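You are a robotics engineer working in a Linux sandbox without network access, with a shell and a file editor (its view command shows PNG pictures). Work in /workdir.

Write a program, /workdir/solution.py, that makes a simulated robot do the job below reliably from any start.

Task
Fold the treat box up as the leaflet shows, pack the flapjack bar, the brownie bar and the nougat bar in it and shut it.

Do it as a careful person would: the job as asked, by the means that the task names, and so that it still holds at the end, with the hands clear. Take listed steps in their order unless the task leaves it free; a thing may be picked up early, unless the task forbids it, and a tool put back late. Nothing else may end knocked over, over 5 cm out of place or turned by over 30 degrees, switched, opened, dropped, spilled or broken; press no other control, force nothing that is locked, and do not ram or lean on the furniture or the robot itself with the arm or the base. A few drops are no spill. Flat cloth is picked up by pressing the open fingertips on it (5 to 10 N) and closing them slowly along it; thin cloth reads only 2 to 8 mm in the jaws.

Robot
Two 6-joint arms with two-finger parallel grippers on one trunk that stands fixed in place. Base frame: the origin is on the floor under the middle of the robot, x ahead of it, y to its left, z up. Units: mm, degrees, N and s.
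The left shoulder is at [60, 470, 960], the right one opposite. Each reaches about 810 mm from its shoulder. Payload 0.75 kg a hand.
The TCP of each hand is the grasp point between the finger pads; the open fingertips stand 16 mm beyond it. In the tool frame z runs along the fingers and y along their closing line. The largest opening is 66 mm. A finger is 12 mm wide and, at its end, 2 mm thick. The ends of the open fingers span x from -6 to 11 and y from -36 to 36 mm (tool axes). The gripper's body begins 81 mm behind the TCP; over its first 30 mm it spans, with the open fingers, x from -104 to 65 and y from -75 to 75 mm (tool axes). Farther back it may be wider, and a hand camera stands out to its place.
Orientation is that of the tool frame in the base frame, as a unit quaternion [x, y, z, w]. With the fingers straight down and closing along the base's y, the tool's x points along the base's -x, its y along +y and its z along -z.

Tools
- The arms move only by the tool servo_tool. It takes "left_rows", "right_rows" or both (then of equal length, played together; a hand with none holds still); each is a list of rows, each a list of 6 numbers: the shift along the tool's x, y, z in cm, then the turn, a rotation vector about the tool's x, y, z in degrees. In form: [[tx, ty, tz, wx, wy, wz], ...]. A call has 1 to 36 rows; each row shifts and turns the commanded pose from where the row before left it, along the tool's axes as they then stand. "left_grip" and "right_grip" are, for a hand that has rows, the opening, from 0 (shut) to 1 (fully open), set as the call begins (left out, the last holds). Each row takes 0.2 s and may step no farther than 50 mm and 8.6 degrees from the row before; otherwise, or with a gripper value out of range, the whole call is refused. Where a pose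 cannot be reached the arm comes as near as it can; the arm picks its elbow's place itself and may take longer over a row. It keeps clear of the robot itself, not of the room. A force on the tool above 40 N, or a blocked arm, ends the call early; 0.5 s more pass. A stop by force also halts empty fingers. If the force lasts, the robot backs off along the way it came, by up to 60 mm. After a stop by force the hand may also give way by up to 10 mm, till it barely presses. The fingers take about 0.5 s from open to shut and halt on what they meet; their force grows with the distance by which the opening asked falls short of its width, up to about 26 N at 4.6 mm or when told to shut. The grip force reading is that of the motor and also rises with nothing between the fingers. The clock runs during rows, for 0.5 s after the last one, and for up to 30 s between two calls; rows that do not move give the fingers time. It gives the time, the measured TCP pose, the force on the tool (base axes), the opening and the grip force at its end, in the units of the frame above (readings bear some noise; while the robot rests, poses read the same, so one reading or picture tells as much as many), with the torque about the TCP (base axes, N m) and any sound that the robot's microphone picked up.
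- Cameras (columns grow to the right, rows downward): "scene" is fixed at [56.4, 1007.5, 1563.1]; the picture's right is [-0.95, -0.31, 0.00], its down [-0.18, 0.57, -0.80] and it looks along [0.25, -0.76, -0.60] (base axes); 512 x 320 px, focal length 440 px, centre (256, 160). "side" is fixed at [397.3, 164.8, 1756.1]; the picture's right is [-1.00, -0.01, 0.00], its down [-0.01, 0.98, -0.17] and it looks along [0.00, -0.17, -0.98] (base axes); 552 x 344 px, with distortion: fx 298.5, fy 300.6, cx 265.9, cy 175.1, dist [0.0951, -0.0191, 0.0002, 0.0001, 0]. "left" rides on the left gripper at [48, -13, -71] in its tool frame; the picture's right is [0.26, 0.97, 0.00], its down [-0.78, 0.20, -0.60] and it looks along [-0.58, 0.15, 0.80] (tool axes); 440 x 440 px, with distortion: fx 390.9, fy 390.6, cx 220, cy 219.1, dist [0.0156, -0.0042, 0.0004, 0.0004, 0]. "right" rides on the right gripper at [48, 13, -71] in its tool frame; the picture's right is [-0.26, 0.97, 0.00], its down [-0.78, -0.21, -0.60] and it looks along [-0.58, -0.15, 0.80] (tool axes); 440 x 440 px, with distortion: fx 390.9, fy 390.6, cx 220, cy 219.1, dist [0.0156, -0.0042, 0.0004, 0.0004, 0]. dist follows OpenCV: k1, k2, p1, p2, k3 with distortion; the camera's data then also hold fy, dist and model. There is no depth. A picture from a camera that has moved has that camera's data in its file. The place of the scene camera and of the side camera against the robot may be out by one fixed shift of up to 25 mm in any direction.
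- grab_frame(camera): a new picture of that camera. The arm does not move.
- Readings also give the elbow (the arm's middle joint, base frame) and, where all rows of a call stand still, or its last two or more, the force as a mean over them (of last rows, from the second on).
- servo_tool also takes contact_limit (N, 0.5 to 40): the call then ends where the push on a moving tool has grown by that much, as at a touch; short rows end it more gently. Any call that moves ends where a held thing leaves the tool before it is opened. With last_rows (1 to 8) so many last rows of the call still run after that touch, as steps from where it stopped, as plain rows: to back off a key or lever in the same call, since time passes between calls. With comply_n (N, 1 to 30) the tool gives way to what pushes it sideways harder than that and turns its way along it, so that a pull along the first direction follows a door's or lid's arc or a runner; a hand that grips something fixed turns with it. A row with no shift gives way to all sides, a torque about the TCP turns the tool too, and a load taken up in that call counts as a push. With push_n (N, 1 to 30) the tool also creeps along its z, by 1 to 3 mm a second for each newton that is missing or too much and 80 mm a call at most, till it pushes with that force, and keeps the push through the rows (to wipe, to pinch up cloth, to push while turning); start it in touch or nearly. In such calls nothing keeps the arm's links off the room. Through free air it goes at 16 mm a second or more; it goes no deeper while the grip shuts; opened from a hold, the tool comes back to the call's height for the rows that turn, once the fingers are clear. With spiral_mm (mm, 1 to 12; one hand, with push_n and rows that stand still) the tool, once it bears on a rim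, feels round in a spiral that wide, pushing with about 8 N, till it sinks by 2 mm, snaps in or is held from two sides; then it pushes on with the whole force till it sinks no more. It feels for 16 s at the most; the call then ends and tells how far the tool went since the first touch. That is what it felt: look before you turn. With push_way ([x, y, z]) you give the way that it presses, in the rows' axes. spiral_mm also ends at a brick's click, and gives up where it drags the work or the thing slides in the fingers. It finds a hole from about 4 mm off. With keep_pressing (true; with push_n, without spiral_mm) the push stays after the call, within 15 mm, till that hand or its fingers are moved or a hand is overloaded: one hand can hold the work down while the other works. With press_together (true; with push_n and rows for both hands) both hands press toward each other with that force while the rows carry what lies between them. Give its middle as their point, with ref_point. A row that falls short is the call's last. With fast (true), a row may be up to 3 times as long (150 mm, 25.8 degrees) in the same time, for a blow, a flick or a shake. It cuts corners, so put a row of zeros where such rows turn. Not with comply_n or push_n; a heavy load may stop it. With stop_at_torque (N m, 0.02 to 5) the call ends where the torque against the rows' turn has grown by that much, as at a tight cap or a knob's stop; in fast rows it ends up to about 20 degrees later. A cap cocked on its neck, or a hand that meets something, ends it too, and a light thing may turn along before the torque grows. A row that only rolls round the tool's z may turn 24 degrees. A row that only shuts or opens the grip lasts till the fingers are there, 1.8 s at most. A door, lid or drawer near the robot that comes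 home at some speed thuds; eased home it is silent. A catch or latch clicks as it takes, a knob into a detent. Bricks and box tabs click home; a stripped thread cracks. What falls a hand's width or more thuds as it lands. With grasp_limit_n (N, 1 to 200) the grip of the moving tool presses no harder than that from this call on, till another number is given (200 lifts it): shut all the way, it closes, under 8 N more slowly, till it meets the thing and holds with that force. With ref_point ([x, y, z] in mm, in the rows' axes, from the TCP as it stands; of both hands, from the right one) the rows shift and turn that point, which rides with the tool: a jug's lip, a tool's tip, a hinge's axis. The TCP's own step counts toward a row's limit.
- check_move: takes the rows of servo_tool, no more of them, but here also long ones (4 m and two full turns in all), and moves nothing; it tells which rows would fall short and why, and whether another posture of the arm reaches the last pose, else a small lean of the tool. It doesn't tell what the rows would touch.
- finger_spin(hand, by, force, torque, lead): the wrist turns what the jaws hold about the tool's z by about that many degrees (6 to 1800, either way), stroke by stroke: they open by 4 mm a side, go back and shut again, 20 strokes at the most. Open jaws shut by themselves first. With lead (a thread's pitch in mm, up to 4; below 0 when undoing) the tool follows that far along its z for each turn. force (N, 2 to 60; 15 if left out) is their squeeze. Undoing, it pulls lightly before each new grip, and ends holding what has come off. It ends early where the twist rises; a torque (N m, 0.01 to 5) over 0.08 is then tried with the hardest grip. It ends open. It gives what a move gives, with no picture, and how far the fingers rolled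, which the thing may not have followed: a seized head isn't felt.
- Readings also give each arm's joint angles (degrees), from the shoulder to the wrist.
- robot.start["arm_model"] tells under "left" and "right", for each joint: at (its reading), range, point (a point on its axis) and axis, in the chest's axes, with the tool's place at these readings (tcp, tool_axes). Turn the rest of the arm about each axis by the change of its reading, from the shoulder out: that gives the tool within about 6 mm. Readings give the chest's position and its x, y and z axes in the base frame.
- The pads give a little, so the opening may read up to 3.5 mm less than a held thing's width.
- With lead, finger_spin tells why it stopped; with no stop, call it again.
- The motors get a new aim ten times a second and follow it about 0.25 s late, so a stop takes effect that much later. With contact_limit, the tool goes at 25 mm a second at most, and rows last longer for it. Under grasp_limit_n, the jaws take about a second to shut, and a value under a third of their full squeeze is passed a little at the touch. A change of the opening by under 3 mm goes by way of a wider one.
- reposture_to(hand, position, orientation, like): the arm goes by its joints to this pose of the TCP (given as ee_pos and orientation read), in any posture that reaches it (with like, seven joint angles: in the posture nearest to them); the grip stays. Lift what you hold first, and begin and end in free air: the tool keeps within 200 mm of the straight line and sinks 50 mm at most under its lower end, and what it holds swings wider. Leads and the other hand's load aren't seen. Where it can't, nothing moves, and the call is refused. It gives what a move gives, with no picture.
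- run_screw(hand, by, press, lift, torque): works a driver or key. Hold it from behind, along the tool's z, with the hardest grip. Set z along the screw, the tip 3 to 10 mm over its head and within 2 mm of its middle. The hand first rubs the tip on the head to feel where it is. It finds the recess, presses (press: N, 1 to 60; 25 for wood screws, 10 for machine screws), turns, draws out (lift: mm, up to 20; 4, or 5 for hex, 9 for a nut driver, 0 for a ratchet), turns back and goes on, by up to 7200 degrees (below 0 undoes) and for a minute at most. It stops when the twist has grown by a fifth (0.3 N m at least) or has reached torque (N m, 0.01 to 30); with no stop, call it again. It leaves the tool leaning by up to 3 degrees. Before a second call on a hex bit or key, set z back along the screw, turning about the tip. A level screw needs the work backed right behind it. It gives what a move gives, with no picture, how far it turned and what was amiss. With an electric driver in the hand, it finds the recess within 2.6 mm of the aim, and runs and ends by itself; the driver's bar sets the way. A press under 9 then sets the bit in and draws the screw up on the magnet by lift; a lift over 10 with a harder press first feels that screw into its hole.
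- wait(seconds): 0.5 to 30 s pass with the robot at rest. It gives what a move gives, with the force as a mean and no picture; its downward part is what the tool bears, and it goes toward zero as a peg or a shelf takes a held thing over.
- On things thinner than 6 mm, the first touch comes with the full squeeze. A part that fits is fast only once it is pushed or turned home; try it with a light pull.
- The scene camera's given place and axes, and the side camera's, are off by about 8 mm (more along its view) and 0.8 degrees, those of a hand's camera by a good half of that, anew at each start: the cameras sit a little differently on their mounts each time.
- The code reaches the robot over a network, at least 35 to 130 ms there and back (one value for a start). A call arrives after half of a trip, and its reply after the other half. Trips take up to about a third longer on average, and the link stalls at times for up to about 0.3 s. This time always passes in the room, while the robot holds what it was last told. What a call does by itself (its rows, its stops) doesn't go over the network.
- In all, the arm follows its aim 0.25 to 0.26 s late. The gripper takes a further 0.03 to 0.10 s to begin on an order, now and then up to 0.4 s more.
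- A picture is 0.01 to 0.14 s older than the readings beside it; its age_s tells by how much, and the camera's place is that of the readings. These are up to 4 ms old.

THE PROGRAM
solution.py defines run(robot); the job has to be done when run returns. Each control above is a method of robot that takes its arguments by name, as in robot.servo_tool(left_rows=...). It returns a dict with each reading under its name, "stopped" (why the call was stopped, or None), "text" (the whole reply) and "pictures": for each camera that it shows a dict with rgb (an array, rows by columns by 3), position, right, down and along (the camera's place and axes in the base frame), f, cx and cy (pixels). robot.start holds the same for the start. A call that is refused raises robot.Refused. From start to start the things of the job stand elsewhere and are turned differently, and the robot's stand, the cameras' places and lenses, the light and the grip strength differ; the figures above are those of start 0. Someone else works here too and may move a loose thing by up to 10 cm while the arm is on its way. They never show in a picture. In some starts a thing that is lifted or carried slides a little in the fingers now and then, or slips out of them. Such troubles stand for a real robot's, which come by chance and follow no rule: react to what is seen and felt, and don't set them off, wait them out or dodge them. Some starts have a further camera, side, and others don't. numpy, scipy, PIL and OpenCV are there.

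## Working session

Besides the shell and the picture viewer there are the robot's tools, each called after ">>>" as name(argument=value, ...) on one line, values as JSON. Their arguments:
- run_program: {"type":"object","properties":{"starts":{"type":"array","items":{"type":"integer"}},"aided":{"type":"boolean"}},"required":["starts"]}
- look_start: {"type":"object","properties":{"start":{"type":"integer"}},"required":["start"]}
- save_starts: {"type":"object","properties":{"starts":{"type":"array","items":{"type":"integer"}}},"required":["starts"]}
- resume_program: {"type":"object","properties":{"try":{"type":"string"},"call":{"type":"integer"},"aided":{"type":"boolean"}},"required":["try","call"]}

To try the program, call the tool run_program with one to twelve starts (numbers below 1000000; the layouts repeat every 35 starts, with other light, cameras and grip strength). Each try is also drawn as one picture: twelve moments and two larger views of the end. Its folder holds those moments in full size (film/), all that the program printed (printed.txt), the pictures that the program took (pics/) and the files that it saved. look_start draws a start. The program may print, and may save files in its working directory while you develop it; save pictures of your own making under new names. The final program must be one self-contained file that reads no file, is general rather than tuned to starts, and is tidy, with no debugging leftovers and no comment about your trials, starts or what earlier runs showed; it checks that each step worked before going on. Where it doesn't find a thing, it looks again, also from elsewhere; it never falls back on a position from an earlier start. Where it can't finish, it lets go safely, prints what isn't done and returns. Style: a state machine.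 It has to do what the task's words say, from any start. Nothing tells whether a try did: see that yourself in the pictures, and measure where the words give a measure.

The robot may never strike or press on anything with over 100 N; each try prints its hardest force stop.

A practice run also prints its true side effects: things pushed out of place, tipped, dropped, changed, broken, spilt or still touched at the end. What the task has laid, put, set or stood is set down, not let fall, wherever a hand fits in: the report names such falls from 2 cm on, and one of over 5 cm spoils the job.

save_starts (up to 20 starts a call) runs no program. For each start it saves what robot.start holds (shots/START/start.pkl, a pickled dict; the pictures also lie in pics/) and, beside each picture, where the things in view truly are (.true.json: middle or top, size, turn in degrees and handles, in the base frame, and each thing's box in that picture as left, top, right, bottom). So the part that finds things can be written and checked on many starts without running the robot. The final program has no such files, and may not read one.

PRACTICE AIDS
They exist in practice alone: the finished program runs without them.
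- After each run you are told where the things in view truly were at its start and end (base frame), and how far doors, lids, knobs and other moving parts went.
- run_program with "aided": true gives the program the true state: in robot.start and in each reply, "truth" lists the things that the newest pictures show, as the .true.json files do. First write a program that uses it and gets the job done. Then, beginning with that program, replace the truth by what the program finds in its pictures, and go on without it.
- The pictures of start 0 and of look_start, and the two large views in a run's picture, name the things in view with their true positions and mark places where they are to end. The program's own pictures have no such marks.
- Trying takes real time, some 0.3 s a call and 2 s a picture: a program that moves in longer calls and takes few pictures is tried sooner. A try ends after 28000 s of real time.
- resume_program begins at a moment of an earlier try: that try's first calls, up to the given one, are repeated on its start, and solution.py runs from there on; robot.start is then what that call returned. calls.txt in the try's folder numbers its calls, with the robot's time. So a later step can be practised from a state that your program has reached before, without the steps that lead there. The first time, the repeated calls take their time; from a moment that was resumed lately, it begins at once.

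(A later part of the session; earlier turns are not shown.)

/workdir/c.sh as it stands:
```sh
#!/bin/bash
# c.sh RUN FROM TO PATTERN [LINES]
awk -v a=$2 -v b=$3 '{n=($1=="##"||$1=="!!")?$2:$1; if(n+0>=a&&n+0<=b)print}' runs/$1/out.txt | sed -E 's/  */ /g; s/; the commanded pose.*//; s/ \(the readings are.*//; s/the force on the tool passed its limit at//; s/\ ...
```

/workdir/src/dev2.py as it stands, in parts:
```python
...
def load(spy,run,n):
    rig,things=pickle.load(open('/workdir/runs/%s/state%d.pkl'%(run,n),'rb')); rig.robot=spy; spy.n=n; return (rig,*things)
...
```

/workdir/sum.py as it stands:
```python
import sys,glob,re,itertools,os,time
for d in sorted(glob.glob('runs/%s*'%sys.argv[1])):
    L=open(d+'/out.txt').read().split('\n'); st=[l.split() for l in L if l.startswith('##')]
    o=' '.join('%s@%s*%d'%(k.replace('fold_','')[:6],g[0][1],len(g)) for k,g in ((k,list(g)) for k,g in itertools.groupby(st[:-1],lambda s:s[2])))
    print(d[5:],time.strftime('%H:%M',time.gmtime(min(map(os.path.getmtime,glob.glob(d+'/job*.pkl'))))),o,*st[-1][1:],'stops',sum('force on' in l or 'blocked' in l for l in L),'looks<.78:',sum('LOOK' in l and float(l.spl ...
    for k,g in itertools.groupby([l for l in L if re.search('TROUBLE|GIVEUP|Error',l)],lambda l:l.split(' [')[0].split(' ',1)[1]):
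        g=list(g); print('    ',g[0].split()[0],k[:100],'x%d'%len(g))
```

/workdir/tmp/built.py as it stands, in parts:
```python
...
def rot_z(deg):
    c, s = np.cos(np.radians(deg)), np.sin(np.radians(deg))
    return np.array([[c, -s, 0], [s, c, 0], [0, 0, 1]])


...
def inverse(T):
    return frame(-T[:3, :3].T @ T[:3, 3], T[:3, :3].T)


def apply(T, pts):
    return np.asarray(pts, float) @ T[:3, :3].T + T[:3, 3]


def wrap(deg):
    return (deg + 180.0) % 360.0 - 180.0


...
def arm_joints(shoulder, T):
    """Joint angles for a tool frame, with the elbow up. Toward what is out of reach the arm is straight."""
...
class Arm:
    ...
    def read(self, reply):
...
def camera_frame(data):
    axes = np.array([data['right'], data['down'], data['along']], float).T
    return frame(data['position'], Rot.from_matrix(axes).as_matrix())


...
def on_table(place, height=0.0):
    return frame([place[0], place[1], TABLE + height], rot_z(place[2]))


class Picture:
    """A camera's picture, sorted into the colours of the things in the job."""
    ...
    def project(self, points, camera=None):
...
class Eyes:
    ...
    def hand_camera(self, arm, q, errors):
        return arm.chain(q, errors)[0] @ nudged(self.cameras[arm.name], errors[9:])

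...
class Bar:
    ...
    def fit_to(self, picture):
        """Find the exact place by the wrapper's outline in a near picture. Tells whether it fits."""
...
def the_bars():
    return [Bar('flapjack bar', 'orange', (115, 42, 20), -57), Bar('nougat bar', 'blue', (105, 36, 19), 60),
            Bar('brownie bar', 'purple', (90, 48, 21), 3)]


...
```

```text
truly, at the start (base frame, mm): treat box middle [354.0, 94.0, 742.0], turned 33.0 degrees; flapjack bar middle [312.0, -193.0, 750.0], turned -26.0 degrees; treat box inside top [353.0, 96.0, 743.0], turned 33.0 degrees; brownie bar middle [644.0, -185.0, 750.0], turned -34.0 degrees; nougat bar middle [444.0, -188.0, 749.0], turned 180.0 degrees; treat box left front ear middle [315.0, -66.0, 742.0], turned to -0.0 degrees (shut 90.0, open 0.0); treat box inner wall middle [445.0, -44.0, 742.0], turned to 0.0 degrees (shut 90.0, open 0.0); treat box wall top middle [430.0, -21.0, 742.0], turned to 0.0 degrees (shut 90.0, open 0.0); treat box front wall middle [415.0, 1.0, 742.0], turned to 0.0 degrees (shut 90.0, open 0.0); treat box left side middle [253.0, 28.0, 742.0], turned to -0.0 degrees (shut 90.0, open 0.0); treat box left back ear middle [193.0, 120.0, 742.0], turned to -0.0 degrees (shut 90.0, open 0.0); treat box back wall middle [294.0, 187.0, 742.0], turned to -0.1 degrees (shut 90.0, open 0.0); treat box right front ear middle [517.0, 66.0, 742.0], turned to -0.0 degrees (shut 90.0, open 0.0); treat box right side middle [455.0, 160.0, 742.0], turned to -0.0 degrees (shut 90.0, open 0.0); treat box left lid wing middle [141.0, 217.0, 741.0], turned to 0.0 degrees (shut 90.0, open 0.0); treat box lid middle [236.0, 275.0, 741.0], turned to 0.1 degrees (shut 90.0, open 0.0)
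truly, at the end (base frame, mm): treat box middle [390.0, 29.0, 741.0], turned 1.0 degrees; flapjack bar middle [334.0, 15.0, 753.0], turned -89.0 degrees; treat box inside top [390.0, 31.0, 743.0], turned 1.0 degrees; brownie bar middle [644.0, -185.0, 750.0], turned -34.0 degrees; nougat bar middle [447.0, 37.0, 752.0], turned -87.0 degrees; treat box lid flap middle [386.0, 278.0, 896.0], turned to 50.3 degrees (shut 90.0, open 0.0); treat box right lid wing middle [478.0, 207.0, 841.0], turned to 94.8 degrees (shut 90.0, open 0.0); treat box lid middle [387.0, 215.0, 825.0], turned to -0.3 degrees (shut 90.0, open 0.0); thumb screw middle [475.0, 515.0, 763.0], turned 90.0 degrees; thumb screw middle [415.0, 515.0, 763.0], turned 90.0 degrees; treat box left lid wing middle [296.0, 204.0, 841.0], turned to 93.5 degrees (shut 90.0, open 0.0); box leaflet middle [691.0, 171.0, 873.0], turned -92.0 degrees; parts pad middle [415.0, 590.0, 750.0], turned -90.0 degrees; camera cover middle [443.0, 620.0, 755.0], turned -90.0 degrees; treat box right back ear middle [458.0, 114.0, 766.0], turned to 88.2 degrees (shut 90.0, open 0.0); treat box back wall middle [388.0, 134.0, 757.0], turned to 40.0 degrees (shut 90.0, open 0.0)
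truly, parts that move: treat box left front ear turns from 90 (shut) to 0 (open) degrees: -0 at the start, -10.4 to 143.5 on the way, 89.6 at the end; treat box inner wall turns from 90 (shut) to 0 (open) degrees: 0 at the start, -0.3 to 108.2 on the way, 90.2 at the end; treat box wall top turns from 90 (shut) to 0 (open) degrees: 0 at the start, 0 to 97.9 on the way, 88.9 at the end; treat box front wall turns from 90 (shut) to 0 (open) degrees: 0 at the start, -0.1 to 90.6 on the way, 89.4 at the end; treat box left side turns from 90 (shut) to 0 (open) degrees: -0 at the start, -0 to 139.2 on the way, 89.1 at the end; treat box left back ear turns from 90 (shut) to 0 (open) degrees: -0 at the start, -10.5 to 148.3 on the way, 86.6 at the end; treat box back wall turns from 90 (shut) to 0 (open) degrees: -0.1 at the start, -0.5 to 90.5 on the way, 40 at the end; treat box right front ear turns from 90 (shut) to 0 (open) degrees: -0 at the start, -48.8 to 149.3 on the way, 89.6 at the end
In pack_bars: the right hand finds no way to carry the brownie bar.
Giving up on moving the flapjack bar. Not done: pack bars, shut box.

start 29: the program ran to its end; ended at 1810 s after 880 calls; force stops 0; side effects: none; picture: runs/066_start29/film.png
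truly, at the start (base frame, mm): treat box middle [368.0, 110.0, 741.0], turned -3.0 degrees; flapjack bar middle [310.0, -96.0, 752.0], turned 1.0 degrees; treat box inside top [368.0, 112.0, 743.0], turned -3.0 degrees; brownie bar middle [591.0, -126.0, 750.0], turned -79.0 degrees; nougat bar middle [463.0, -149.0, 749.0], turned 54.0 degrees; treat box back wall middle [374.0, 221.0, 741.0], turned to 0.0 degrees (shut 90.0, open 0.0); treat box right side middle [489.0, 104.0, 741.0], turned to -0.0 degrees (shut 90.0, open 0.0); treat box right back ear middle [494.0, 214.0, 741.0], turned to 0.0 degrees (shut 90.0, open 0.0); treat box front wall middle [362.0, 0.0, 742.0], turned to -0.0 degrees (shut 90.0, open 0.0); treat box left side middle [248.0, 117.0, 741.0], turned to 0.0 degrees (shut 90.0, open 0.0); treat box left back ear middle [254.0, 227.0, 741.0], turned to 0.0 degrees (shut 90.0, open 0.0); treat box wall top middle [361.0, -28.0, 741.0], turned to -0.0 degrees (shut 90.0, open 0.0); treat box right front ear middle [482.0, -9.0, 742.0], turned to -0.0 degrees (shut 90.0, open 0.0); treat box lid middle [380.0, 326.0, 741.0], turned to 0.0 degrees (shut 90.0, open 0.0); treat box inner wall middle [359.0, -55.0, 741.0], turned to -0.0 degrees (shut 90.0, open 0.0); treat box left front ear middle [242.0, 5.0, 742.0], turned to -0.0 degrees (shut 90.0, open 0.0)
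truly, at the end (base frame, mm): treat box middle [393.0, 15.0, 741.0], turned 3.0 degrees; flapjack bar middle [333.0, 20.0, 753.0], turned -88.0 degrees; treat box inside top [392.0, 17.0, 743.0], turned 3.0 degrees; brownie bar middle [395.0, 27.0, 753.0], turned -87.0 degrees; nougat bar middle [451.0, 20.0, 752.0], turned -87.0 degrees; thumb screw middle [475.0, 565.0, 763.0], turned 90.0 degrees; thumb screw middle [415.0, 565.0, 763.0], turned 90.0 degrees; box leaflet middle [712.0, 196.0, 873.0], turned -85.0 degrees; treat box right back ear middle [458.0, 101.0, 766.0], turned to 89.6 degrees (shut 90.0, open 0.0); treat box back wall middle [389.0, 102.0, 766.0], turned to 87.9 degrees (shut 90.0, open 0.0); parts pad middle [415.0, 640.0, 750.0], turned -90.0 degrees; treat box wall top middle [396.0, -69.0, 789.0], turned to 91.2 degrees (shut 90.0, open 0.0); camera cover middle [443.0, 670.0, 755.0], turned -90.0 degrees; treat box right front ear middle [464.0, -66.0, 766.0], turned to 89.6 degrees (shut 90.0, open 0.0); treat box front wall middle [396.0, -72.0, 766.0], turned to 89.4 degrees (shut 90.0, open 0.0); treat box inner wall middle [396.0, -65.0, 766.0], turned to 87.9 degrees (shut 90.0, open 0.0)
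truly, parts that move: treat box back wall turns from 90 (shut) to 0 (open) degrees: 0 at the start, -0.4 to 90.5 on the way, 87.9 at the end; treat box right side turns from 90 (shut) to 0 (open) degrees: -0 at the start, -0 to 146.6 on the way, 89.6 at the end; treat box right back ear turns from 90 (shut) to 0 (open) degrees: 0 at the start, -28 to 154 on the way, 89.6 at the end; treat box front wall turns from 90 (shut) to 0 (open) degrees: -0 at the start, -0.1 to 90.7 on the way, 89.4 at the end; treat box left side turns from 90 (shut) to 0 (open) degrees: 0 at the start, 0 to 146.7 on the way, 89.6 at the end; treat box left back ear turns from 90 (shut) to 0 (open) degrees: 0 at the start, -28.6 to 150.4 on the way, 89.4 at the end; treat box wall top turns from 90 (shut) to 0 (open) degrees: -0 at the start, -0 to 97.5 on the way, 91.2 at the end; treat box right front ear turns from 90 (shut) to 0 (open) degrees: -0 at the start, -28 to 152.7 on the way, 89.6 at the end

start 31: the program ran to its end; ended at 1007 s after 490 calls; force stops 1, the hardest at 40 N; side effects: none; picture: runs/066_start31/film.png
truly, at the start (base frame, mm): treat box middle [400.0, 112.0, 741.0], turned -12.0 degrees; flapjack bar middle [290.0, -172.0, 750.0], turned -91.0 degrees; treat box inside top [400.0, 113.0, 743.0], turned -12.0 degrees; brownie bar middle [417.0, -170.0, 750.0], turned -114.0 degrees; nougat bar middle [546.0, -222.0, 749.0], turned 148.0 degrees; treat box front wall middle [376.0, 3.0, 741.0], turned to -0.0 degrees (shut 90.0, open 0.0); treat box wall top middle [371.0, -23.0, 741.0], turned to -0.0 degrees (shut 90.0, open 0.0); treat box left front ear middle [258.0, 27.0, 741.0], turned to -0.0 degrees (shut 90.0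, open 0.0); treat box inner wall middle [365.0, -50.0, 741.0], turned to 0.0 degrees (shut 90.0, open 0.0); treat box left side middle [282.0, 137.0, 741.0], turned to 0.0 degrees (shut 90.0, open 0.0); treat box right front ear middle [494.0, -23.0, 741.0], turned to -0.0 degrees (shut 90.0, open 0.0); treat box right side middle [518.0, 87.0, 741.0], turned to 0.0 degrees (shut 90.0, open 0.0); treat box back wall middle [423.0, 220.0, 741.0], turned to -0.0 degrees (shut 90.0, open 0.0); treat box left back ear middle [305.0, 245.0, 741.0], turned to 0.0 degrees (shut 90.0, open 0.0); treat box right back ear middle [540.0, 194.0, 741.0], turned to 0.0 degrees (shut 90.0, open 0.0); box leaflet middle [677.0, 71.0, 873.0], turned -93.0 degrees
truly, at the end (base frame, mm): treat box middle [395.0, 78.0, 741.0], turned -1.0 degrees; flapjack bar middle [270.0, -176.0, 750.0], turned -45.0 degrees; treat box inside top [395.0, 80.0, 743.0], turned -1.0 degrees; brownie bar middle [417.0, -198.0, 750.0], turned 0.0 degrees; nougat bar middle [546.0, -222.0, 749.0], turned 148.0 degrees; thumb screw middle [475.0, 515.0, 763.0], turned 90.0 degrees; treat box right lid wing middle [509.0, 296.0, 742.0], turned to 0.2 degrees (shut 90.0, open 0.0); treat box lid flap middle [400.0, 395.0, 742.0], turned to 0.2 degrees (shut 90.0, open 0.0); thumb screw middle [415.0, 515.0, 763.0], turned 90.0 degrees; treat box lid middle [398.0, 294.0, 741.0], turned to -0.0 degrees (shut 90.0, open 0.0); treat box right back ear middle [468.0, 160.0, 768.0], turned to 89.8 degrees (shut 90.0, open 0.0); treat box back wall middle [397.0, 189.0, 741.0], turned to 0.0 degrees (shut 90.0, open 0.0); treat box left lid wing middle [288.0, 299.0, 742.0], turned to 0.1 degrees (shut 90.0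, open 0.0); parts pad middle [415.0, 590.0, 750.0], turned -90.0 degrees; camera cover middle [443.0, 620.0, 755.0], turned -90.0 degrees; treat box left back ear middle [323.0, 169.0, 769.0], turned to 76.3 degrees (shut 90.0, open 0.0)
truly, parts that move: treat box front wall turns from 90 (shut) to 0 (open) degrees: -0 at the start, -0 to 0.4 on the way, 0.3 at the end; treat box wall top turns from 90 (shut) to 0 (open) degrees: -0 at the start, -0 to 0.7 on the way, 0.2 at the end; treat box left front ear turns from 90 (shut) to 0 (open) degrees: -0 at the start, -13.8 to 146.8 on the way, 85.5 at the end; treat box inner wall turns from 90 (shut) to 0 (open) degrees: 0 at the start, 0 to 0 on the way, -0 at the end; treat box left side turns from 90 (shut) to 0 (open) degrees: 0 at the start, 0 to 141.1 on the way, 82.8 at the end; treat box right front ear turns from 90 (shut) to 0 (open) degrees: -0 at the start, -22.9 to 152.2 on the way, 88.6 at the end; treat box right side turns from 90 (shut) to 0 (open) degrees: 0 at the start, 0 to 144.1 on the way, 84 at the end; treat box back wall turns from 90 (shut) to 0 (open) degrees: -0 at the start, -0.1 to 0.3 on the way, 0 at the end
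In close_front: the two hands find no room at the box.
In close_front: the two hands find no room at the box.
In close_front: the two hands find no room at the box.
In close_front: the two hands find no room at the box.
In close_front: the two hands find no room at the box.
In close_front: the two hands find no room at the box.
Giving up on the front wall. Not done: close front, fold lid edges, fold back, pack bars, shut box.
```

```bash
cd /workdir; cp -r src tmp/src_066; python3 sum.py 066; for s in 1 3 7 20 23 24 25 26 29; do tail -3 runs/066_start$s/out.txt | head -1| cut -c1-150; grep "lid released" runs/066_start$s/out.txt | cut -c1-160; done
```

```text
066_start1 21:06 survey@0*1 find_b@74*1 clear_@84*2 sides@100*10 ears@293*5 square@362*3 close_@399*1 recove@432*1 close_@444*2 lid_ed@476*11 back@692*5 pack_b@771*4 shut_b@861*2 END 902 done real 1331 cpu 38 stops 0 looks<.78: 9
     432 TROUBLE the right arm cannot reach x1
066_start20 21:07 survey@0*1 find_b@70*1 clear_@80*2 sides@96*9 ears@269*5 square@335*3 close_@372*2 lid_ed@424*10 back@619*3 pack_b@654*4 shut_b@730*2 END 767 done real 1051 cpu 28 stops 0 looks<.78: 1
066_start22 21:07 survey@0*1 find_b@71*1 clear_@81*2 sides@97*12 ears@341*5 square@409*3 close_@447*2 lid_ed@496*15 END 780 done real 1052 cpu 26 stops 1 looks<.78: 4
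     779 GIVEUP left lid wing x1
066_start23 21:06 survey@0*1 find_b@72*1 clear_@82*4 sides@139*11 ears@344*5 square@410*3 close_@448*2 lid_ed@507*11 back@714*4 pack_b@767*4 shut_b@841*2 END 878 done real 1239 cpu 34 stops 0 looks<.78: 1
066_start24 21:07 survey@0*1 find_b@71*1 clear_@85*4 sides@143*7 ears@283*6 square@366*4 close_@427*3 lid_ed@490*11 back@698*4 pack_b@750*4 shut_b@818*2 END 850 done real 1165 cpu 33 stops 0 looks<.78: 0
066_start25 21:07 survey@0*1 find_b@70*1 clear_@80*4 sides@128*8 ears@278*5 square@343*3 close_@381*2 lid_ed@429*10 back@616*5 pack_b@684*4 shut_b@756*2 END 793 done real 1138 cpu 33 stops 0 looks<.78: 1
066_start26 21:06 survey@0*1 find_b@71*1 clear_@86*2 sides@102*8 ears@258*5 square@326*3 close_@364*3 lid_ed@426*18 back@764*3 pack_b@811*4 shut_b@908*2 END 950 done real 1341 cpu 38 stops 1 looks<.78: 7
066_start28 21:07 survey@0*1 find_b@75*1 clear_@85*2 sides@101*10 ears@300*5 square@368*3 close_@406*2 lid_ed@452*10 back@644*4 pack_b@701*4 recove@780*1 pack_b@787*9 END 909 done real 1211 cpu 33 stops 0 looks<.78: 1
     780 TROUBLE the right hand finds no way to carry the brownie bar x1
     907 GIVEUP moving the flapjack bar x1
066_start29 21:07 survey@0*1 find_b@69*1 clear_@80*5 sides@155*9 ears@328*5 square@396*3 close_@434*3 lid_ed@519*11 back@732*3 pack_b@768*4 shut_b@839*2 END 880 done real 1223 cpu 36 stops 0 looks<.78: 3
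066_start3 21:06 survey@0*1 find_b@75*1 clear_@86*5 sides@162*10 ears@381*5 square@447*3 close_@485*2 lid_ed@538*10 back@730*3 pack_b@765*5 shut_b@850*2 END 881 done real 1207 cpu 31 stops 2 looks<.78: 1
066_start31 21:07 survey@0*1 find_b@70*1 clear_@80*4 sides@137*10 ears@331*5 square@399*4 close_@453*1 recove@453*1 close_@458*1 recove@458*1 close_@464*1 recove@464*1 close_@470*1 recove@470*1 close_@476*1 recove@476*1 close_@482*1 recove@482*1 close_@488*1 END 490 done real 667 cpu 24 stops 1 looks<.78: 0
     453 TROUBLE the two hands find no room at the box x6
     488 GIVEUP the front wall x1
066_start7 21:07 survey@0*1 find_b@79*1 clear_@90*4 sides@146*10 ears@332*5 square@400*4 close_@456*2 lid_ed@506*12 back@746*4 pack_b@798*4 shut_b@875*2 END 906 done real 1200 cpu 32 stops 0 looks<.78: 0
901 LOOK [401  32   0] [ 1.4  6.4 -0.3] B=88/93 lid=94/87 0.76
885 lid released e [-2.1 -1.5  0.3] g 55.6/0 F [ 6 -4 -5] [402, 26] 0 B=88 lid=94 RW=94 flap=85
879 LOOK [401  20   0] [-2.4  3.2 -0. ] T=93/79 B=88/91 lid=94/86 flap=85/67 0.84
874 lid released e [-1.3 -0.2 -2.3] g 56.2/0 F [ 6 -4 -4] [398, 21] 0 B=88 lid=94 LW=94 RW=95 flap=85
904 LOOK [396  23   0] [ 2.7 -2.7  0.1] T=90/78 B=88/87 lid=95/92 flap=85/56 0.81
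899 lid released e [-0.8  0.2 -1.8] g 55.7/0 F [ 5 -3 -4] [395, 28] -1 B=88 lid=95 RW=95 flap=85
765 LOOK [397  18   0] [1.8 1.4 0.1] LB=89/84 RB=89/84 B=88/89 lid=95/90 flap=85/53 0.81
754 lid released e [-1.6  0.2  0.1] g 56.4/0 F [ 6 -5 -4] [397, 18] 1 B=88 lid=95 RW=96 flap=85
876 LOOK [398  19   0] [1.  0.3 0.3] B=88/88 lid=94/90 flap=85/55 0.83
865 lid released e [ 0.  -1.6 -1.9] g 55.8/0 F [ 6 -4 -5] [398, 19] 0 B=88 lid=94 RW=96 flap=85
848 LOOK [396  27   0] [-0.3 -1.9 -0.1] T=90/73 B=88/84 lid=95/93 flap=85/58 0.83
842 lid released e [-0.8  1.3 -0.6] g 55.6/0 F [ 4 -2 -5] [393, 29] 0 B=88 lid=95 RW=95 flap=85
791 LOOK [398  12   1] [ 0.3 -2.2  0.1] LB=89/82 RB=89/83 T=92/75 B=88/85 lid=94/93 flap=85/56 0.85
780 lid released e [-1.   0.4 -1.2] g 55.7/0 F [ 6 -4 -5] [403, 17] 1 B=88 lid=94 RW=95 flap=85
949 LOOK [400  32   0] [ 0.2  3.7 -0. ] F=89/83 B=88/94 lid=95/78 0.82
933 lid released e [-1.  -0.6 -0.1] g 56.4/0 F [ 5 -3 -4] [397, 31] 1 B=88 lid=95 RW=93 flap=85
879 LOOK [394  18   2] [1.5 1.9 0.2] B=88/89 lid=94/80 flap=86/49 0.75
863 lid released e [-0.3  0.2 -1.5] g 56.1/0 F [ 5 -3 -5] [393, 15] 3 B=88 lid=94 RW=96 flap=86
```

```bash
cd /workdir && ./c.sh 066_start22 496 720 "==|LOOK|shut|top|held|!!|stage" 70 | tail -48
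```

```text
567 stage 118 lean 45 gap 37 anchor [39.9 -2.3 1.6] e [-2.3 2.5 -2.6] g 35.0/0 F [1 2 31] [391, 28] 0 LW=0 RW=120 flap=0
568 stage 128 lean 48 gap 31 anchor [39.4 -2.5 1.5] e [-1.8 2.6 -2.8] g 28.5/0 F [3 1 31] [391, 28] 0 LW=0 RW=131 flap=0
569 stage 138 lean 50 gap 24 anchor [38.5 -2.5 1.8] e [-1. 2.6 -2.7] g 22.1/0 F [4 0 28] [391, 28] 0 LW=0 RW=140 flap=0
570 stage 148 lean 50 gap 19 anchor [38.1 -2.5 1.6] e [-0.7 2.6 -2.8] g 16.6/0 F [4 0 25] [391, 28] 0 LW=0 RW=150 flap=0
571 stage 158 lean 50 gap 13 anchor [37.9 -2.3 1.5] e [-0.5 2.3 -2.8] g 10.9/0 F [7 -1 25] [391, 28] 0 LW=0 RW=161 flap=0
571 top 158 50 13.1 e [-0.5 2.3 -2.8] g 10.9/0 F [7 -1 25] [391, 28] 0 LW=0 RW=161 flap=0
572 held e [-0.6 2.5 -2.7] g 10.6/0 F [7 -1 24] [391, 28] 0 LW=0 RW=162 flap=0
583 LOOK [389 32 0] [-1.1 -0.4 -0.1] RW=95/93 0.92
583 == left lid wing left 0 1 (0, 0) [390, 29] 0 LW=0 RW=95 flap=0
589 stage 0 lean -2 gap 66 anchor [19.3 2.1 0.5] e [-1.7 2.1 -0.8] g 65.3/0 F [-8 2 23] [390, 29] 0 LW=0 RW=95 flap=0
591 stage 0 lean -2 gap 66 anchor [19.1 2.1 0.3] e [-1.8 2.2 -0.9] g 65.0/0 F [-7 2 22] [390, 29] 0 LW=0 RW=95 flap=0
592 shut 61.6 lean -2.0 e [-0.8 2.1 -0.9] g 57.3/6 F [-6 2 21] [390, 29] 0 LW=1 RW=95 flap=0
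594 top 52 32 55.0 e [0.7 1.5 -4.1] g 43.4/0 F [-8 2 20] [389, 28] 0 LW=0 RW=95 flap=0
595 held e [1.2 1.5 -4.1] g 43.0/0 F [-9 2 18] [389, 28] 0 LW=0 RW=95 flap=0
603 LOOK [393 31 0] [-0.7 0.3 0.1] T=90/83 LW=1/-6 0.89
603 == left lid wing left 0 1 (0, 0) [394, 27] -1 LW=1 RW=95 flap=1
609 stage -6 lean -2 gap 31 anchor [19.2 1.2 1.4] e [-2.7 1.2 0.1] g 31.4/2 F [-8 4 28] [394, 27] -1 LW=-0 RW=95 flap=1
611 stage -6 lean -2 gap 31 anchor [19.6 1.3 1.4] e [-2.5 1.4 0.1] g 31.7/3 F [-11 5 27] [394, 27] -1 LW=-0 RW=95 flap=1
612 shut 21.8 lean -1.9 e [-1.6 0.8 0.1] g 47.0/2 F [-8 5 27] [393, 27] -1 LW=0 RW=95 flap=1
614 top 46 32 56.5 e [3.7 1. -4. ] g 45.6/0 F [-6 4 12] [387, 28] 0 LW=0 RW=95 flap=1
615 held e [3.6 0.9 -4. ] g 45.4/0 F [-5 3 12] [387, 28] 0 LW=0 RW=95 flap=1
623 LOOK [390 31 0] [-0.8 -0.1 -0.1] T=90/80 LW=1/-4 0.90
623 == left lid wing left 0 1 (0, 0) [391, 27] 1 LW=1 RW=95 flap=1
629 stage -4 lean -2 gap 31 anchor [22. 0.5 1.6] e [0.1 0.5 0.2] g 31.5/1 F [-7 2 28] [391, 27] 1 LW=0 RW=95 flap=1
631 stage -4 lean -2 gap 31 anchor [22.4 0.2 1.7] e [0.4 0.3 0.3] g 31.7/2 F [-8 4 26] [391, 27] 1 LW=0 RW=95 flap=1
632 shut 21.7 lean -2.5 e [0.8 0.2 0.3] g 46.9/1 F [-8 5 26] [390, 27] 1 LW=0 RW=95 flap=1
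634 top 48 32 56.2 e [7.3 -0.1 -3.9] g 45.9/0 F [-4 2 12] [384, 27] 1 LW=0 RW=95 flap=1
635 held e [7.6 -0.3 -3.9] g 45.8/0 F [-3 2 12] [384, 27] 1 LW=0 RW=95 flap=1
643 LOOK [385 31 2] [-0.5 0. 0. ] T=90/77 LW=1/-5 0.90
643 == left lid wing left 0 1 (0, 0) [385, 27] 2 LW=1 RW=95 flap=1
649 stage -5 lean -2 gap 31 anchor [18.3 2.6 1.2] e [-3.7 2.5 -0.1] g 31.4/3 F [-9 6 30] [385, 27] 2 LW=-0 RW=95 flap=1
651 stage -5 lean -2 gap 31 anchor [18.6 2.7 1.2] e [-3.5 2.6 -0.1] g 31.5/4 F [-11 6 28] [385, 27] 2 LW=-0 RW=95 flap=1
652 shut 21.7 lean -2.0 e [-2.4 1.8 0.2] g 47.2/2 F [-10 5 24] [384, 26] 2 LW=-0 RW=95 flap=1
654 top 47 32 56.4 e [3.2 1.5 -3.9] g 45.8/0 F [-5 4 12] [379, 27] 3 LW=0 RW=95 flap=1
655 held e [3.7 1.5 -3.8] g 45.4/0 F [-4 3 11] [379, 27] 3 LW=0 RW=95 flap=1
663 LOOK [381 30 3] [-0.5 -0.3 -0.1] L=89/94 T=90/74 LW=1/-5 0.90
663 == left lid wing left 0 1 (0, 0) [382, 26] 3 LW=1 RW=95 flap=1
668 stage -5 lean -2 gap 31 anchor [20.2 1.2 1.5] e [-1.9 1.1 0. ] g 31.8/3 F [-6 2 28] [382, 26] 3 LW=-0 RW=95 flap=1
670 stage -5 lean -2 gap 31 anchor [20. 1.3 1.6] e [-2.1 1.1 0.1] g 31.8/3 F [-8 4 27] [382, 26] 3 LW=-0 RW=95 flap=1
671 shut 21.7 lean -2.4 e [-1.1 0.9 0.3] g 47.4/2 F [-8 4 25] [381, 26] 3 LW=-0 RW=95 flap=1
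673 top 47 32 56.4 e [5. 0.6 -3.9] g 46.1/0 F [-4 1 12] [375, 26] 4 LW=0 RW=95 flap=1
674 held e [5. 0.6 -3.9] g 45.9/0 F [-4 1 12] [375, 26] 4 LW=0 RW=95 flap=1
682 LOOK [375 30 4] [-0.5 0.2 0. ] L=89/95 T=90/72 LW=1/4 0.89
682 == left lid wing left 0 1 (0, 0) [376, 26] 5 LW=1 RW=95 flap=1
 !! 687 ["left hand out of reach, approached as far as the arm can: row 2 (row 2: the arm would meet the robot's body; short by 7.0 mm and 0.0 degrees
 !! 688 ["left hand out of reach, approached as far as the arm can: row 4 (row 4: the arm would meet the robot's body; short by 3.0 mm and 0.0 degrees
688 stage 4 lean -2 gap 66 anchor [19.8 5.5 3.9] e [-1.9 5.4 2.7] g 65.6/0 F [-2 1 3] [376, 26] 5 LW=1 RW=95 flap=1
 !! 689 ["left hand out of reach, approached as far as the arm can: row 2 (row 2: the arm would meet the robot's body; short by 3.0 mm and 0.0 degrees
```

```bash
cd /workdir && ./c.sh 066_start28 695 830 "." 60
```

```text
701 LOOK [398 26 0] [-0.6 -2.4 -0.1] T=89/65 B=41/35 lid=0/6 0.83
## 701 fold_back t=1474 real 1003
## 701 pack_bars t=1474 real 1003
704 BAR f aim [321 -193 -25] err [-1.5 -0. 0.6] z 750 tilt 0 [0.88, 1.7, 0.68] [389, 29] 1 
706 BAR f aim [307 -186 -25] err [-15.8 7.4 0.3] z 750 tilt 0 [0.73, 1.0, 0.6] [389, 29] 1 
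707 BAR f aim [307 -186 -25] err [-15.8 7.4 0.3] z 750 tilt 0 [0.73, 1.0, 0.6] [389, 29] 1 
712 BAR f gripped [307 -186 -25] err [-14.8 8.4 -1.7] z 750 tilt 0 e [-4.1 -1.1 -2.7] g 41.0/3 F [0 -2 4] [389, 29] 1 
713 BAR f carried [307 -186 -25] err [-17.8 8.4 0.3] z 774 tilt 3 e [-1.6 -0.3 -0.7] g 40.8/3 F [0 -1 -6] [389, 29] 1 
714 BAR f carried [307 -186 -25] err [-31.8 -200.7 64.3] z 819 tilt 6 e [-2.3 -0.6 0.1] g 41.0/3 F [-7 -10 0] [389, 29] 1 
718 BAR f down [339 33 -89] err [-3.7 19.1 0.5] z 757 tilt 6 e [1. -0.6 -0.6] g 41.0/3 F [-2 -2 2] [389, 29] 1 
722 BAR f moved [342 24 -89] err [0.3 10.1 0.2] z 753 tilt 0 [0.73, 0.67, 0.04] [388, 29] 1 
725 LOOK [397 25 0] [-0.9 -3. 0. ] T=89/65 lid=0/6 0.83
## 725 pack_bars t=1510 real 1024
728 BAR n aim [453 -189 0] err [-2.3 -1.1 -0.3] z 749 tilt 0 [0.9, 1.76, 0.43] [388, 29] 1 
730 BAR n aim [467 -189 0] err [12.2 -1.8 -0.5] z 749 tilt 0 [0.71, 1.04, 0.54] [388, 29] 1 
731 BAR n aim [467 -189 0] err [12.2 -1.8 -0.5] z 749 tilt 0 [0.71, 1.04, 0.54] [388, 29] 1 
736 BAR n gripped [467 -189 0] err [12.2 -1.8 -0.5] z 750 tilt 0 e [-0.3 0.3 -0.8] g 34.3/5 F [-3 -3 3] [388, 29] 1 
737 BAR n carried [467 -189 0] err [12.2 -1.8 -0.5] z 774 tilt 0 e [-0.3 0.4 0.6] g 34.3/6 F [1 1 -6] [388, 29] 1 
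738 BAR n carried [467 -189 0] err [8.2 -209.9 88.5] z 817 tilt 6 e [1. -1.7 -0.8] g 34.3/6 F [-11 -14 0] [388, 29] 1 
742 BAR n down [458 34 90] err [-0.4 11.4 -0.5] z 758 tilt 6 e [0.4 1.3 1.9] g 34.3/6 F [0 0 2] [388, 29] 1 
746 BAR n moved [460 20 89] err [1.4 -3. -1.7] z 752 tilt 0 [0.58, 0.91, 0.58] [388, 29] 1 
749 LOOK [397 26 0] [-1. -2.4 0.1] T=89/66 lid=0/6 0.86
## 749 pack_bars t=1549 real 1046
752 BAR n aim [459 19 89] err [0.4 -3.6 -2.2] z 752 tilt 0 [0.6, 0.71, 0.52] [388, 29] 1 
754 BAR n aim [459 19 88] err [0.2 -4. -3. ] z 752 tilt 0 [0.57, 0.66, 0.38] [388, 29] 1 
755 BAR n aim [459 19 88] err [0.2 -4. -3. ] z 752 tilt 0 [0.57, 0.66, 0.38] [388, 29] 1 
760 BAR n gripped [459 19 88] err [-0.8 -4. -3. ] z 753 tilt 0 e [-0.7 1.9 -1.1] g 36.2/4 F [-7 -8 1] [390, 29] 1 
761 BAR n carried [459 19 88] err [1.2 -4. -3. ] z 812 tilt 0 e [-1.8 1.1 -5. ] g 36.2/4 F [1 0 -6] [390, 29] 1 
762 BAR n carried [459 19 88] err [1.3 -17. -5. ] z 814 tilt 2 e [1. -0.7 0.1] g 36.2/4 F [-13 -15 0] [390, 29] 1 
764 BAR n down [456 35 90] err [-1.4 -1.9 -3.4] z 753 tilt 2 e [-0.1 -0.9 -1.5] g 36.2/4 F [0 -2 2] [390, 29] 1 
774 BAR n located [457 37 -87] err [0.4 0.7 -0.8] z 752 tilt 0 0.82 [390, 29] 1 
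774 BAR n moved [457 37 -87] err [0.4 0.7 -0.8] z 752 tilt 0 0.82 [390, 29] 1 
777 LOOK [399 26 1] [-0.8 -2.5 0. ] T=89/67 lid=0/6 0.86
## 777 pack_bars t=1593 real 1071
780 BAR b aim [653 -186 -33] err [-1.6 -2.3 0.4] z 750 tilt 0 [0.89, 1.37, 0.68] [390, 29] 1 
780 TROUBLE the right hand finds no way to carry the brownie bar [390, 29] 1 
## 780 recover t=1599 real 1074
787 LOOK [399 28 1] [-0.4 -0.6 -0.1] T=89/65 B=40/35 lid=0/6 0.84
## 787 pack_bars t=1618 real 1082
792 BAR f aim [343 24 -89] err [-0.7 9.6 -0.3] z 753 tilt 0 [0.74, 0.66, 0.02] [390, 29] 1 
794 BAR f unseen [343 42 -89] err [-1.2 28. -0.4] z 753 tilt 0 [0.57, 0.47, 0.02] [390, 29] 1 
798 BAR f located [344 13 -90] err [-0. -1.2 -1.3] z 753 tilt 0 0.56 [390, 29] 1 
798 BAR f moved [344 13 -90] err [-0. -1.2 -1.3] z 753 tilt 0 0.56 [390, 29] 1 
802 LOOK [399 25 1] [-0.4 -2.9 0. ] T=89/66 lid=0/6 0.85
## 802 pack_bars t=1649 real 1098
806 BAR f aim [348 -48 1] err [4.1 -63.1 89.9] z 753 tilt 0 [0.51, 0.75, -0.05] [390, 29] 1 
809 BAR f unseen [348 -48 1] err [4.1 -63.1 89.9] z 753 tilt 0 0.44 [390, 29] 1 
813 BAR f located [344 13 -90] err [-0. -1.2 -1.3] z 753 tilt 0 0.56 [390, 29] 1 
813 BAR f moved [344 13 -90] err [-0. -1.2 -1.3] z 753 tilt 0 0.56 [390, 29] 1 
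817 LOOK [399 26 1] [-0.3 -1.9 0. ] T=89/67 lid=0/6 0.85
## 817 pack_bars t=1680 real 1113
821 BAR f aim [348 -48 1] err [4.2 -62.9 89.8] z 753 tilt 0 [0.5, 0.73, -0.08] [390, 29] 1 
824 BAR f unseen [343 -1 90] err [-0.7 -15.7 -0.4] z 753 tilt 0 [0.46, 0.17, -0.04] [390, 29] 1 
828 BAR f located [344 13 -90] err [-0. -1.2 -1.3] z 753 tilt 0 0.56 [390, 29] 1 
828 BAR f moved [344 13 -90] err [-0. -1.2 -1.3] z 753 tilt 0 0.56 [390, 29] 1 
```

```bash
cd /workdir && ls runs/066_start28/pics | grep -v json | tr '\n' ' ' | tail -c 1500; cat mont.py; sed -n '700,730p' runs/066_start28/calls.txt | cut -c1-100
```

```text
55_left.png 356_scene.png 374_left.png 375_scene.png 392_right.png 393_scene.png 410_right.png 411_scene.png 430_left.png 431_scene.png 448_left.png 449_scene.png 491_right.png 492_scene.png 512_left.png 513_scene.png 532_left.png 533_scene.png 553_left.png 554_scene.png 580_left.png 581_scene.png 600_left.png 601_scene.png 621_left.png 622_scene.png 648_left.png 649_scene.png 668_left.png 669_scene.png 688_left.png 689_scene.png 704_left.png 705_scene.png 723_right.png 724_scene.png 729_left.png 730_scene.png 745_right.png 746_scene.png 749_right.png 751_right.png 767_right.png 769_right.png 770_scene.png 773_right.png 775_right.png 791_right.png 793_right.png 794_scene.png 797_right.png 799_right.png 813_right.png 815_scene.png 816_side.png 819_right.png 821_right.png 822_scene.png 825_right.png 831_left.png 832_scene.png 837_right.png 839_right.png 842_scene.png 843_side.png 846_right.png 847_scene.png 851_right.png 854_right.png 857_scene.png 858_side.png 861_right.png 862_scene.png 866_right.png 869_right.png 872_scene.png 873_side.png 876_right.png 877_scene.png 881_right.png 884_right.png 887_scene.png 888_side.png 891_right.png 892_scene.png 896_right.png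 899_right.png 902_scene.png 903_side.png 906_right.png 907_scene.png 911_right.png 914_right.png 917_scene.png 918_side.png 921_right.png 922_scene.png 926_right.png 929_right.png 932_scene.png 933_side.png 936_right.png 937_scene.png 941_right.png 944_right.png 947_scene.png 948_side.png 951_right.png 952_scene.png import sys,cv2,numpy as np
def mont(files,out,cols=3,w=512,h=320,labels=None):
    ims=[]
    for i,f in enumerate(files):
        im=cv2.imread(f) if isinstance(f,str) else f
        if im is None: im=np.zeros((h,w,3),np.uint8)
        s=min(w/im.shape[1],h/im.shape[0])
        im=cv2.resize(im,None,fx=s,fy=s,interpolation=cv2.INTER_AREA if s<1 else cv2.INTER_CUBIC)
        c=np.zeros((h,w,3),np.uint8); c[:min(h,im.shape[0]),:min(w,im.shape[1])]=im[:h,:w]
        lab=labels[i] if labels else (f[-30:] if isinstance(f,str) else '')
        cv2.putText(c,lab,(3,14),0,0.45,(0,255,255),1)
        ims.append(c)
    while len(ims)%cols: ims.append(np.zeros((h,w,3),np.uint8))
    cv2.imwrite(out,np.vstack([np.hstack(ims[i:i+cols]) for i in range(0,len(ims),cols)]))
if __name__=='__main__':
    mont(sys.argv[5:],sys.argv[1],int(sys.argv[2]),int(sys.argv[3]),int(sys.argv[4]))
700 1474.8 s grab_frame
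701 1474.9 s grab_frame
702 1479.7 s servo_tool
703 1480.5 s servo_tool
704 1480.6 s grab_frame
705 1481.9 s servo_tool
706 1482.0 s grab_frame
707 1483.4 s servo_tool
708 1484.3 s servo_tool
709 1485.1 s servo_tool
710 1485.9 s servo_tool
711 1487.3 s servo_tool
712 1490.6 s servo_tool
713 1491.8 s servo_tool
714 1495.0 s servo_tool
715 1495.8 s servo_tool
716 1496.7 s servo_tool
717 1497.5 s servo_tool
718 1499.8 s servo_tool
719 1501.2 s servo_tool
720 1503.2 s servo_tool
721 1504.4 s servo_tool
722 1504.5 s grab_frame
723 1510.6 s servo_tool
724 1510.7 s grab_frame
725 1510.8 s grab_frame
726 1517.6 s servo_tool
727 1518.4 s servo_tool
728 1518.5 s grab_frame
729 1519.8 s servo_tool
730 1519.9 s grab_frame
```

```bash
cd /workdir && P=runs/066_start28/pics && python3 mont.py tmp/m.png 4 330 330 $P/749_right.png $P/751_right.png $P/767_right.png $P/775_right.png $P/791_right.png $P/837_right.png $P/839_right.png $P/851_right.png; ls $P | grep 751; cat $P/751_right*.json | head -c 1500
```

```text
751_right.json
751_right.png
{"position": [382.7, -235.7, 857.1], "right": [-0.5748, -0.8125, 0.0975], "down": [-0.4453, 0.4104, 0.7958], "along": [-0.6866, 0.4141, -0.5976], "f": 390.9, "cx": 220.0, "cy": 219.1, "fy": 390.6, "dist": [0.0156, -0.0042, 0.0004, 0.0004, 0], "model": "radial", "age_s": 0.029}
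```

View /workdir/tmp/m.png

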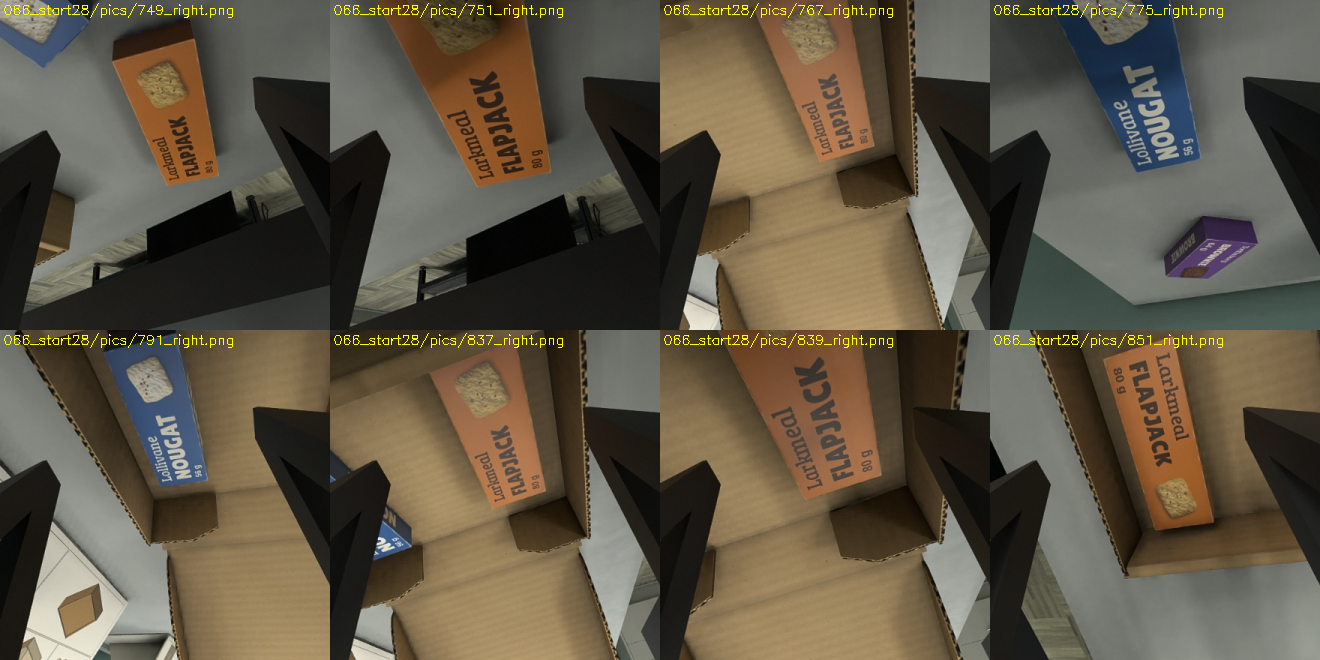

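```bash
cd /workdir && cat > t33.py <<'E'
"collect near views of bars"
import sys,pickle,re,glob,json,os; sys.path.insert(0,'src')
from job import *
D=[]
for d in sorted(glob.glob('runs/06[2-9]_start*')+glob.glob('runs/0[7-9]?_start*')):
    try: L=open(d+'/out.txt').read().split('\n')
    except: continue
    js=sorted(glob.glob(d+'/job*.pkl'),key=lambda f:int(re.findall(r'\d+',f)[-1]))
    if len(js)<4 or not L[0].startswith('## 0 '): continue
    try: j=pickle.load(open(js[3],'rb'))
    except Exception as e: print(d,e); continue
    grabs=[int(l.split()[0]) for l in open(d+'/calls.txt') if 'grab_frame' in l]
    pics=sorted([f for f in glob.glob(d+'/pics/*.png') if not os.path.basename(f).startswith('000')],key=lambda f:int(os.path.basename(f).split('_')[0]))
    if len(pics)!=len(grabs): print(d,len(pics),len(grabs)); continue
    pic=dict(zip(grabs,pics)); prior={}
    for l in L:
        m=re.match(r'(\d+) BAR (\w) (\w+) \[(.*?)\] (?:err \[(.*?)\] z (\d+))?',l)
        if not m: continue
        n,b,kind=int(m[1]),m[2],m[3]; place=np.array(m[4].split(),float); place+=0.5*np.sign(place)
        if kind in('aim','unseen','moved') and n in pic and 'right' in pic[n] and m[5] and b in prior:
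            data=json.load(open(pic[n][:-3]+'json')); arm=j.rig.right
            q=arm_joints(arm.shoulder,camera_frame(data)@inverse(j.eyes.cameras['right']))
            D.append(dict(file=pic[n],n=n,kind=kind,bar=b,data=data,camera=j.eyes.hand_camera(arm,q,arm.errors),cast=j.eyes.casts['right'],prior=prior[b],got=place,truth=place-np.array(m[5].split(),float),floor=3.0*(int(m[6])>751)))
        prior[b]=place
pickle.dump(D,open('tmp/bars.pkl','wb')); print(len(D))
E
python3 t33.py; cat > t34.py <<'E'
import sys,pickle; sys.path.insert(0,'src')
from job import *
from multiprocessing import Pool
np.set_printoptions(suppress=True,linewidth=200,precision=1)
D=pickle.load(open('tmp/bars.pkl','rb'))
def pic(c): return Picture({**c['data'],'rgb':cv2.imread(c['file'])[...,::-1]},c['camera'],c['cast'])
def one(i):
    c=D[i]; b=[b for b in the_bars() if b.name[0]==c['bar']][0]; r=np.random.default_rng(i)
    b.place,b.floor=c['truth']+r.normal(size=3)*(4,4,2),c['floor']
    if len(sys.argv)>2: b.place=c['truth']+r.uniform(-1,1,size=3)*(70,70,40)
    try: ok=b.fit_to(pic(c))
    except Exception as e: print(i,repr(e)[:80]); ok=False
    e=rot_z(-c['truth'][2])@np.r_[(b.place-c['truth'])[:2],0]; e[2]=wrap(2*(b.place-c['truth'])[2])/2
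    return ok,e,b.report
if __name__=='__main__':
    R=Pool(8).map(one,range(len(D)))
    ok=np.array([r[0] for r in R]); E=np.abs([r[1] for r in R])
    print(len(D),'unseen',(~ok).sum(),'pct50/90/99/100',np.percentile(E[ok],[50,90,99,100],axis=0).T)
    bad=[i for i in range(len(D)) if not ok[i] or (E[i]>(7,4,4)).any()]
    print(len(bad))
    for i in bad[:int(sys.argv[1])]: print(i,D[i]['file'][5:],D[i]['bar'],D[i]['kind'],D[i]['floor'],R[i][0],R[i][1],np.round(R[i][2],2).tolist())
E
nproc; time python3 t34.py 30
```

```text
299
2
299 unseen 15 pct50/90/99/100 [[ 1.7  6.5 62.4 62.9]
 [ 0.9  2.9  4.8  7.4]
 [ 0.4  0.9 89.6 89.9]]
51
25 062_start21/pics/108_right.png f aim 0.0 True [-22.6   0.2  -0.1] [0.7, 1.09, 0.73]
31 062_start21/pics/152_right.png n aim 0.0 True [ 8.4 -0.9  0.6] [0.68, 1.1, -0.21]
37 062_start21/pics/830_right.png n aim 0.0 True [ 8.6 -0.7 -0.4] [0.74, 1.23, -0.37]
38 062_start21/pics/846_right.png n moved 3.0 True [17.4  0.2 -0.8] [0.73, 0.84, 0.29]
43 062_start34/pics/109_right.png f aim 3.0 True [-21.8  -1.9  -0.6] [0.71, 1.05, 0.72]
46 062_start34/pics/929_right.png f aim 0.0 True [-11.7  -0.   -1.2] [0.73, 1.01, 0.65]
51 062_start34/pics/975_right.png b aim 0.0 True [ 1.1  4.7 -0.3] [0.9, 1.77, -0.05]
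52 062_start34/pics/977_right.png b aim 0.0 True [ 1.3  4.5 -0.2] [0.75, 1.27, -0.26]
86 065_start16/pics/821_right.png n moved 3.0 True [14.5 -2.3 -0.8] [0.64, 0.64, 0.35]
99 065_start18/pics/855_right.png f aim 0.0 True [-6.5 -4.7  0.5] [0.93, 1.9, 0.74]
100 065_start18/pics/857_right.png f aim 0.0 True [-8.8 -5.3  0.2] [0.74, 1.34, 0.71]
102 065_start18/pics/888_right.png n aim 0.0 True [ 2.3 -5.7  0.5] [0.94, 1.83, 0.74]
103 065_start18/pics/890_right.png n aim 0.0 True [ 0.1 -7.4 -0.1] [0.74, 1.4, 0.74]
105 065_start18/pics/918_right.png b aim 0.0 True [7.4 0.9 0.7] [0.85, 1.53, 0.67]
109 065_start3/pics/110_right.png f aim 0.0 True [ 8.2  3.4 -0. ] [0.46, 0.86, 0.19]
127 065_start8/pics/843_right.png f moved 3.0 False [-33.7  -0.8   0.6] [0.6, 0.51, -0.08]
140 065_start9/pics/752_right.png n aim 0.0 True [-1.8  4.  -0.2] [0.65, 0.94, 0.19]
158 066_start20/pics/720_right.png f moved 3.0 False [-41.5  -0.6   2. ] [0.61, 0.5, -0.07]
161 066_start20/pics/747_right.png n moved 3.0 True [12.4 -1.   0.1] [0.72, 0.97, 0.52]
186 066_start24/pics/799_right.png f aim 0.0 True [-2.3  4.5  0.1] [0.86, 1.83, 0.67]
187 066_start24/pics/801_right.png f aim 0.0 True [-1.4  4.6 -0.9] [0.72, 1.05, 0.43]
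189 066_start24/pics/824_right.png n aim 0.0 True [-9.4 -3.6 -0.5] [0.84, 1.43, 0.66]
218 066_start26/pics/941_right.png b moved 3.0 True [ 7.9  1.7 -0.1] [0.77, 0.86, 0.45]
220 066_start28/pics/751_right.png f aim 0.0 True [-21.5   2.    0.4] [0.73, 0.98, 0.63]
221 066_start28/pics/767_right.png f moved 3.0 True [-10.4   1.5   0.1] [0.73, 0.66, 0.05]
223 066_start28/pics/775_right.png n aim 0.0 True [13.4 -1.9 -0.7] [0.69, 1.05, 0.54]
225 066_start28/pics/797_right.png n aim 3.0 False [ 4.6 -3.6 -2.4] [0.6, 0.48, 0.58]
226 066_start28/pics/799_right.png n aim 3.0 False [19.4 -3.5 -3.6] [0.56, 0.48, 0.42]
229 066_start28/pics/837_right.png f aim 3.0 True [-8.   1.3 -0. ] [0.75, 0.65, 0.01]
230 066_start28/pics/839_right.png f unseen 3.0 False [-32.1   0.9  -0.1] [0.59, 0.48, 0.02]
real	0m6.041s
user	0m11.443s
sys	0m0.226s
```

```bash
cd /workdir && cat > t35.py <<'E'
from t34 import *
import matplotlib; matplotlib.use('Agg')
E
cat > t35.py <<'E'
from t34 import *
from mont import mont
H=np.zeros((2,400,400))
for i,c in enumerate(D):
    if c['bar']!='f': continue
    p=pic(c); b=the_bars()[0]
    bare,card=c['cast']; a,bb=[(p.tints[k]-bare[k])/(card[k]-bare[k])*u for k,u in enumerate((0.24,0.35))]
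    m=np.zeros(a.shape,np.uint8); cv2.fillConvexPoly(m,cv2.convexHull(np.int32(p.project(apply(on_table(c['truth'],c['floor']),b.corners)))),1)
    for k,sel in enumerate((cv2.erode(m,np.ones((25,25)))>0,cv2.dilate(m,np.ones((35,35)))==0)):
        sel&=~p.black
        H[k]+=np.histogram2d(bb[sel],a[sel],400,[[0,1.33],[0,1.33]])[0]
im=np.uint8(np.clip(np.stack([np.log1p(H[1])*30,np.log1p(H[1])*30,np.log1p(H[0])*40],-1),0,255))[::-1].copy()
for v in np.arange(0,1.3,.2): im[:,int(v*300)]=60; im[399-int(v*300)]=60
cv2.imwrite('tmp/m.png',cv2.resize(im,None,fx=1.5,fy=1.5))
E
python3 t35.py
```

```text
(no output)
```

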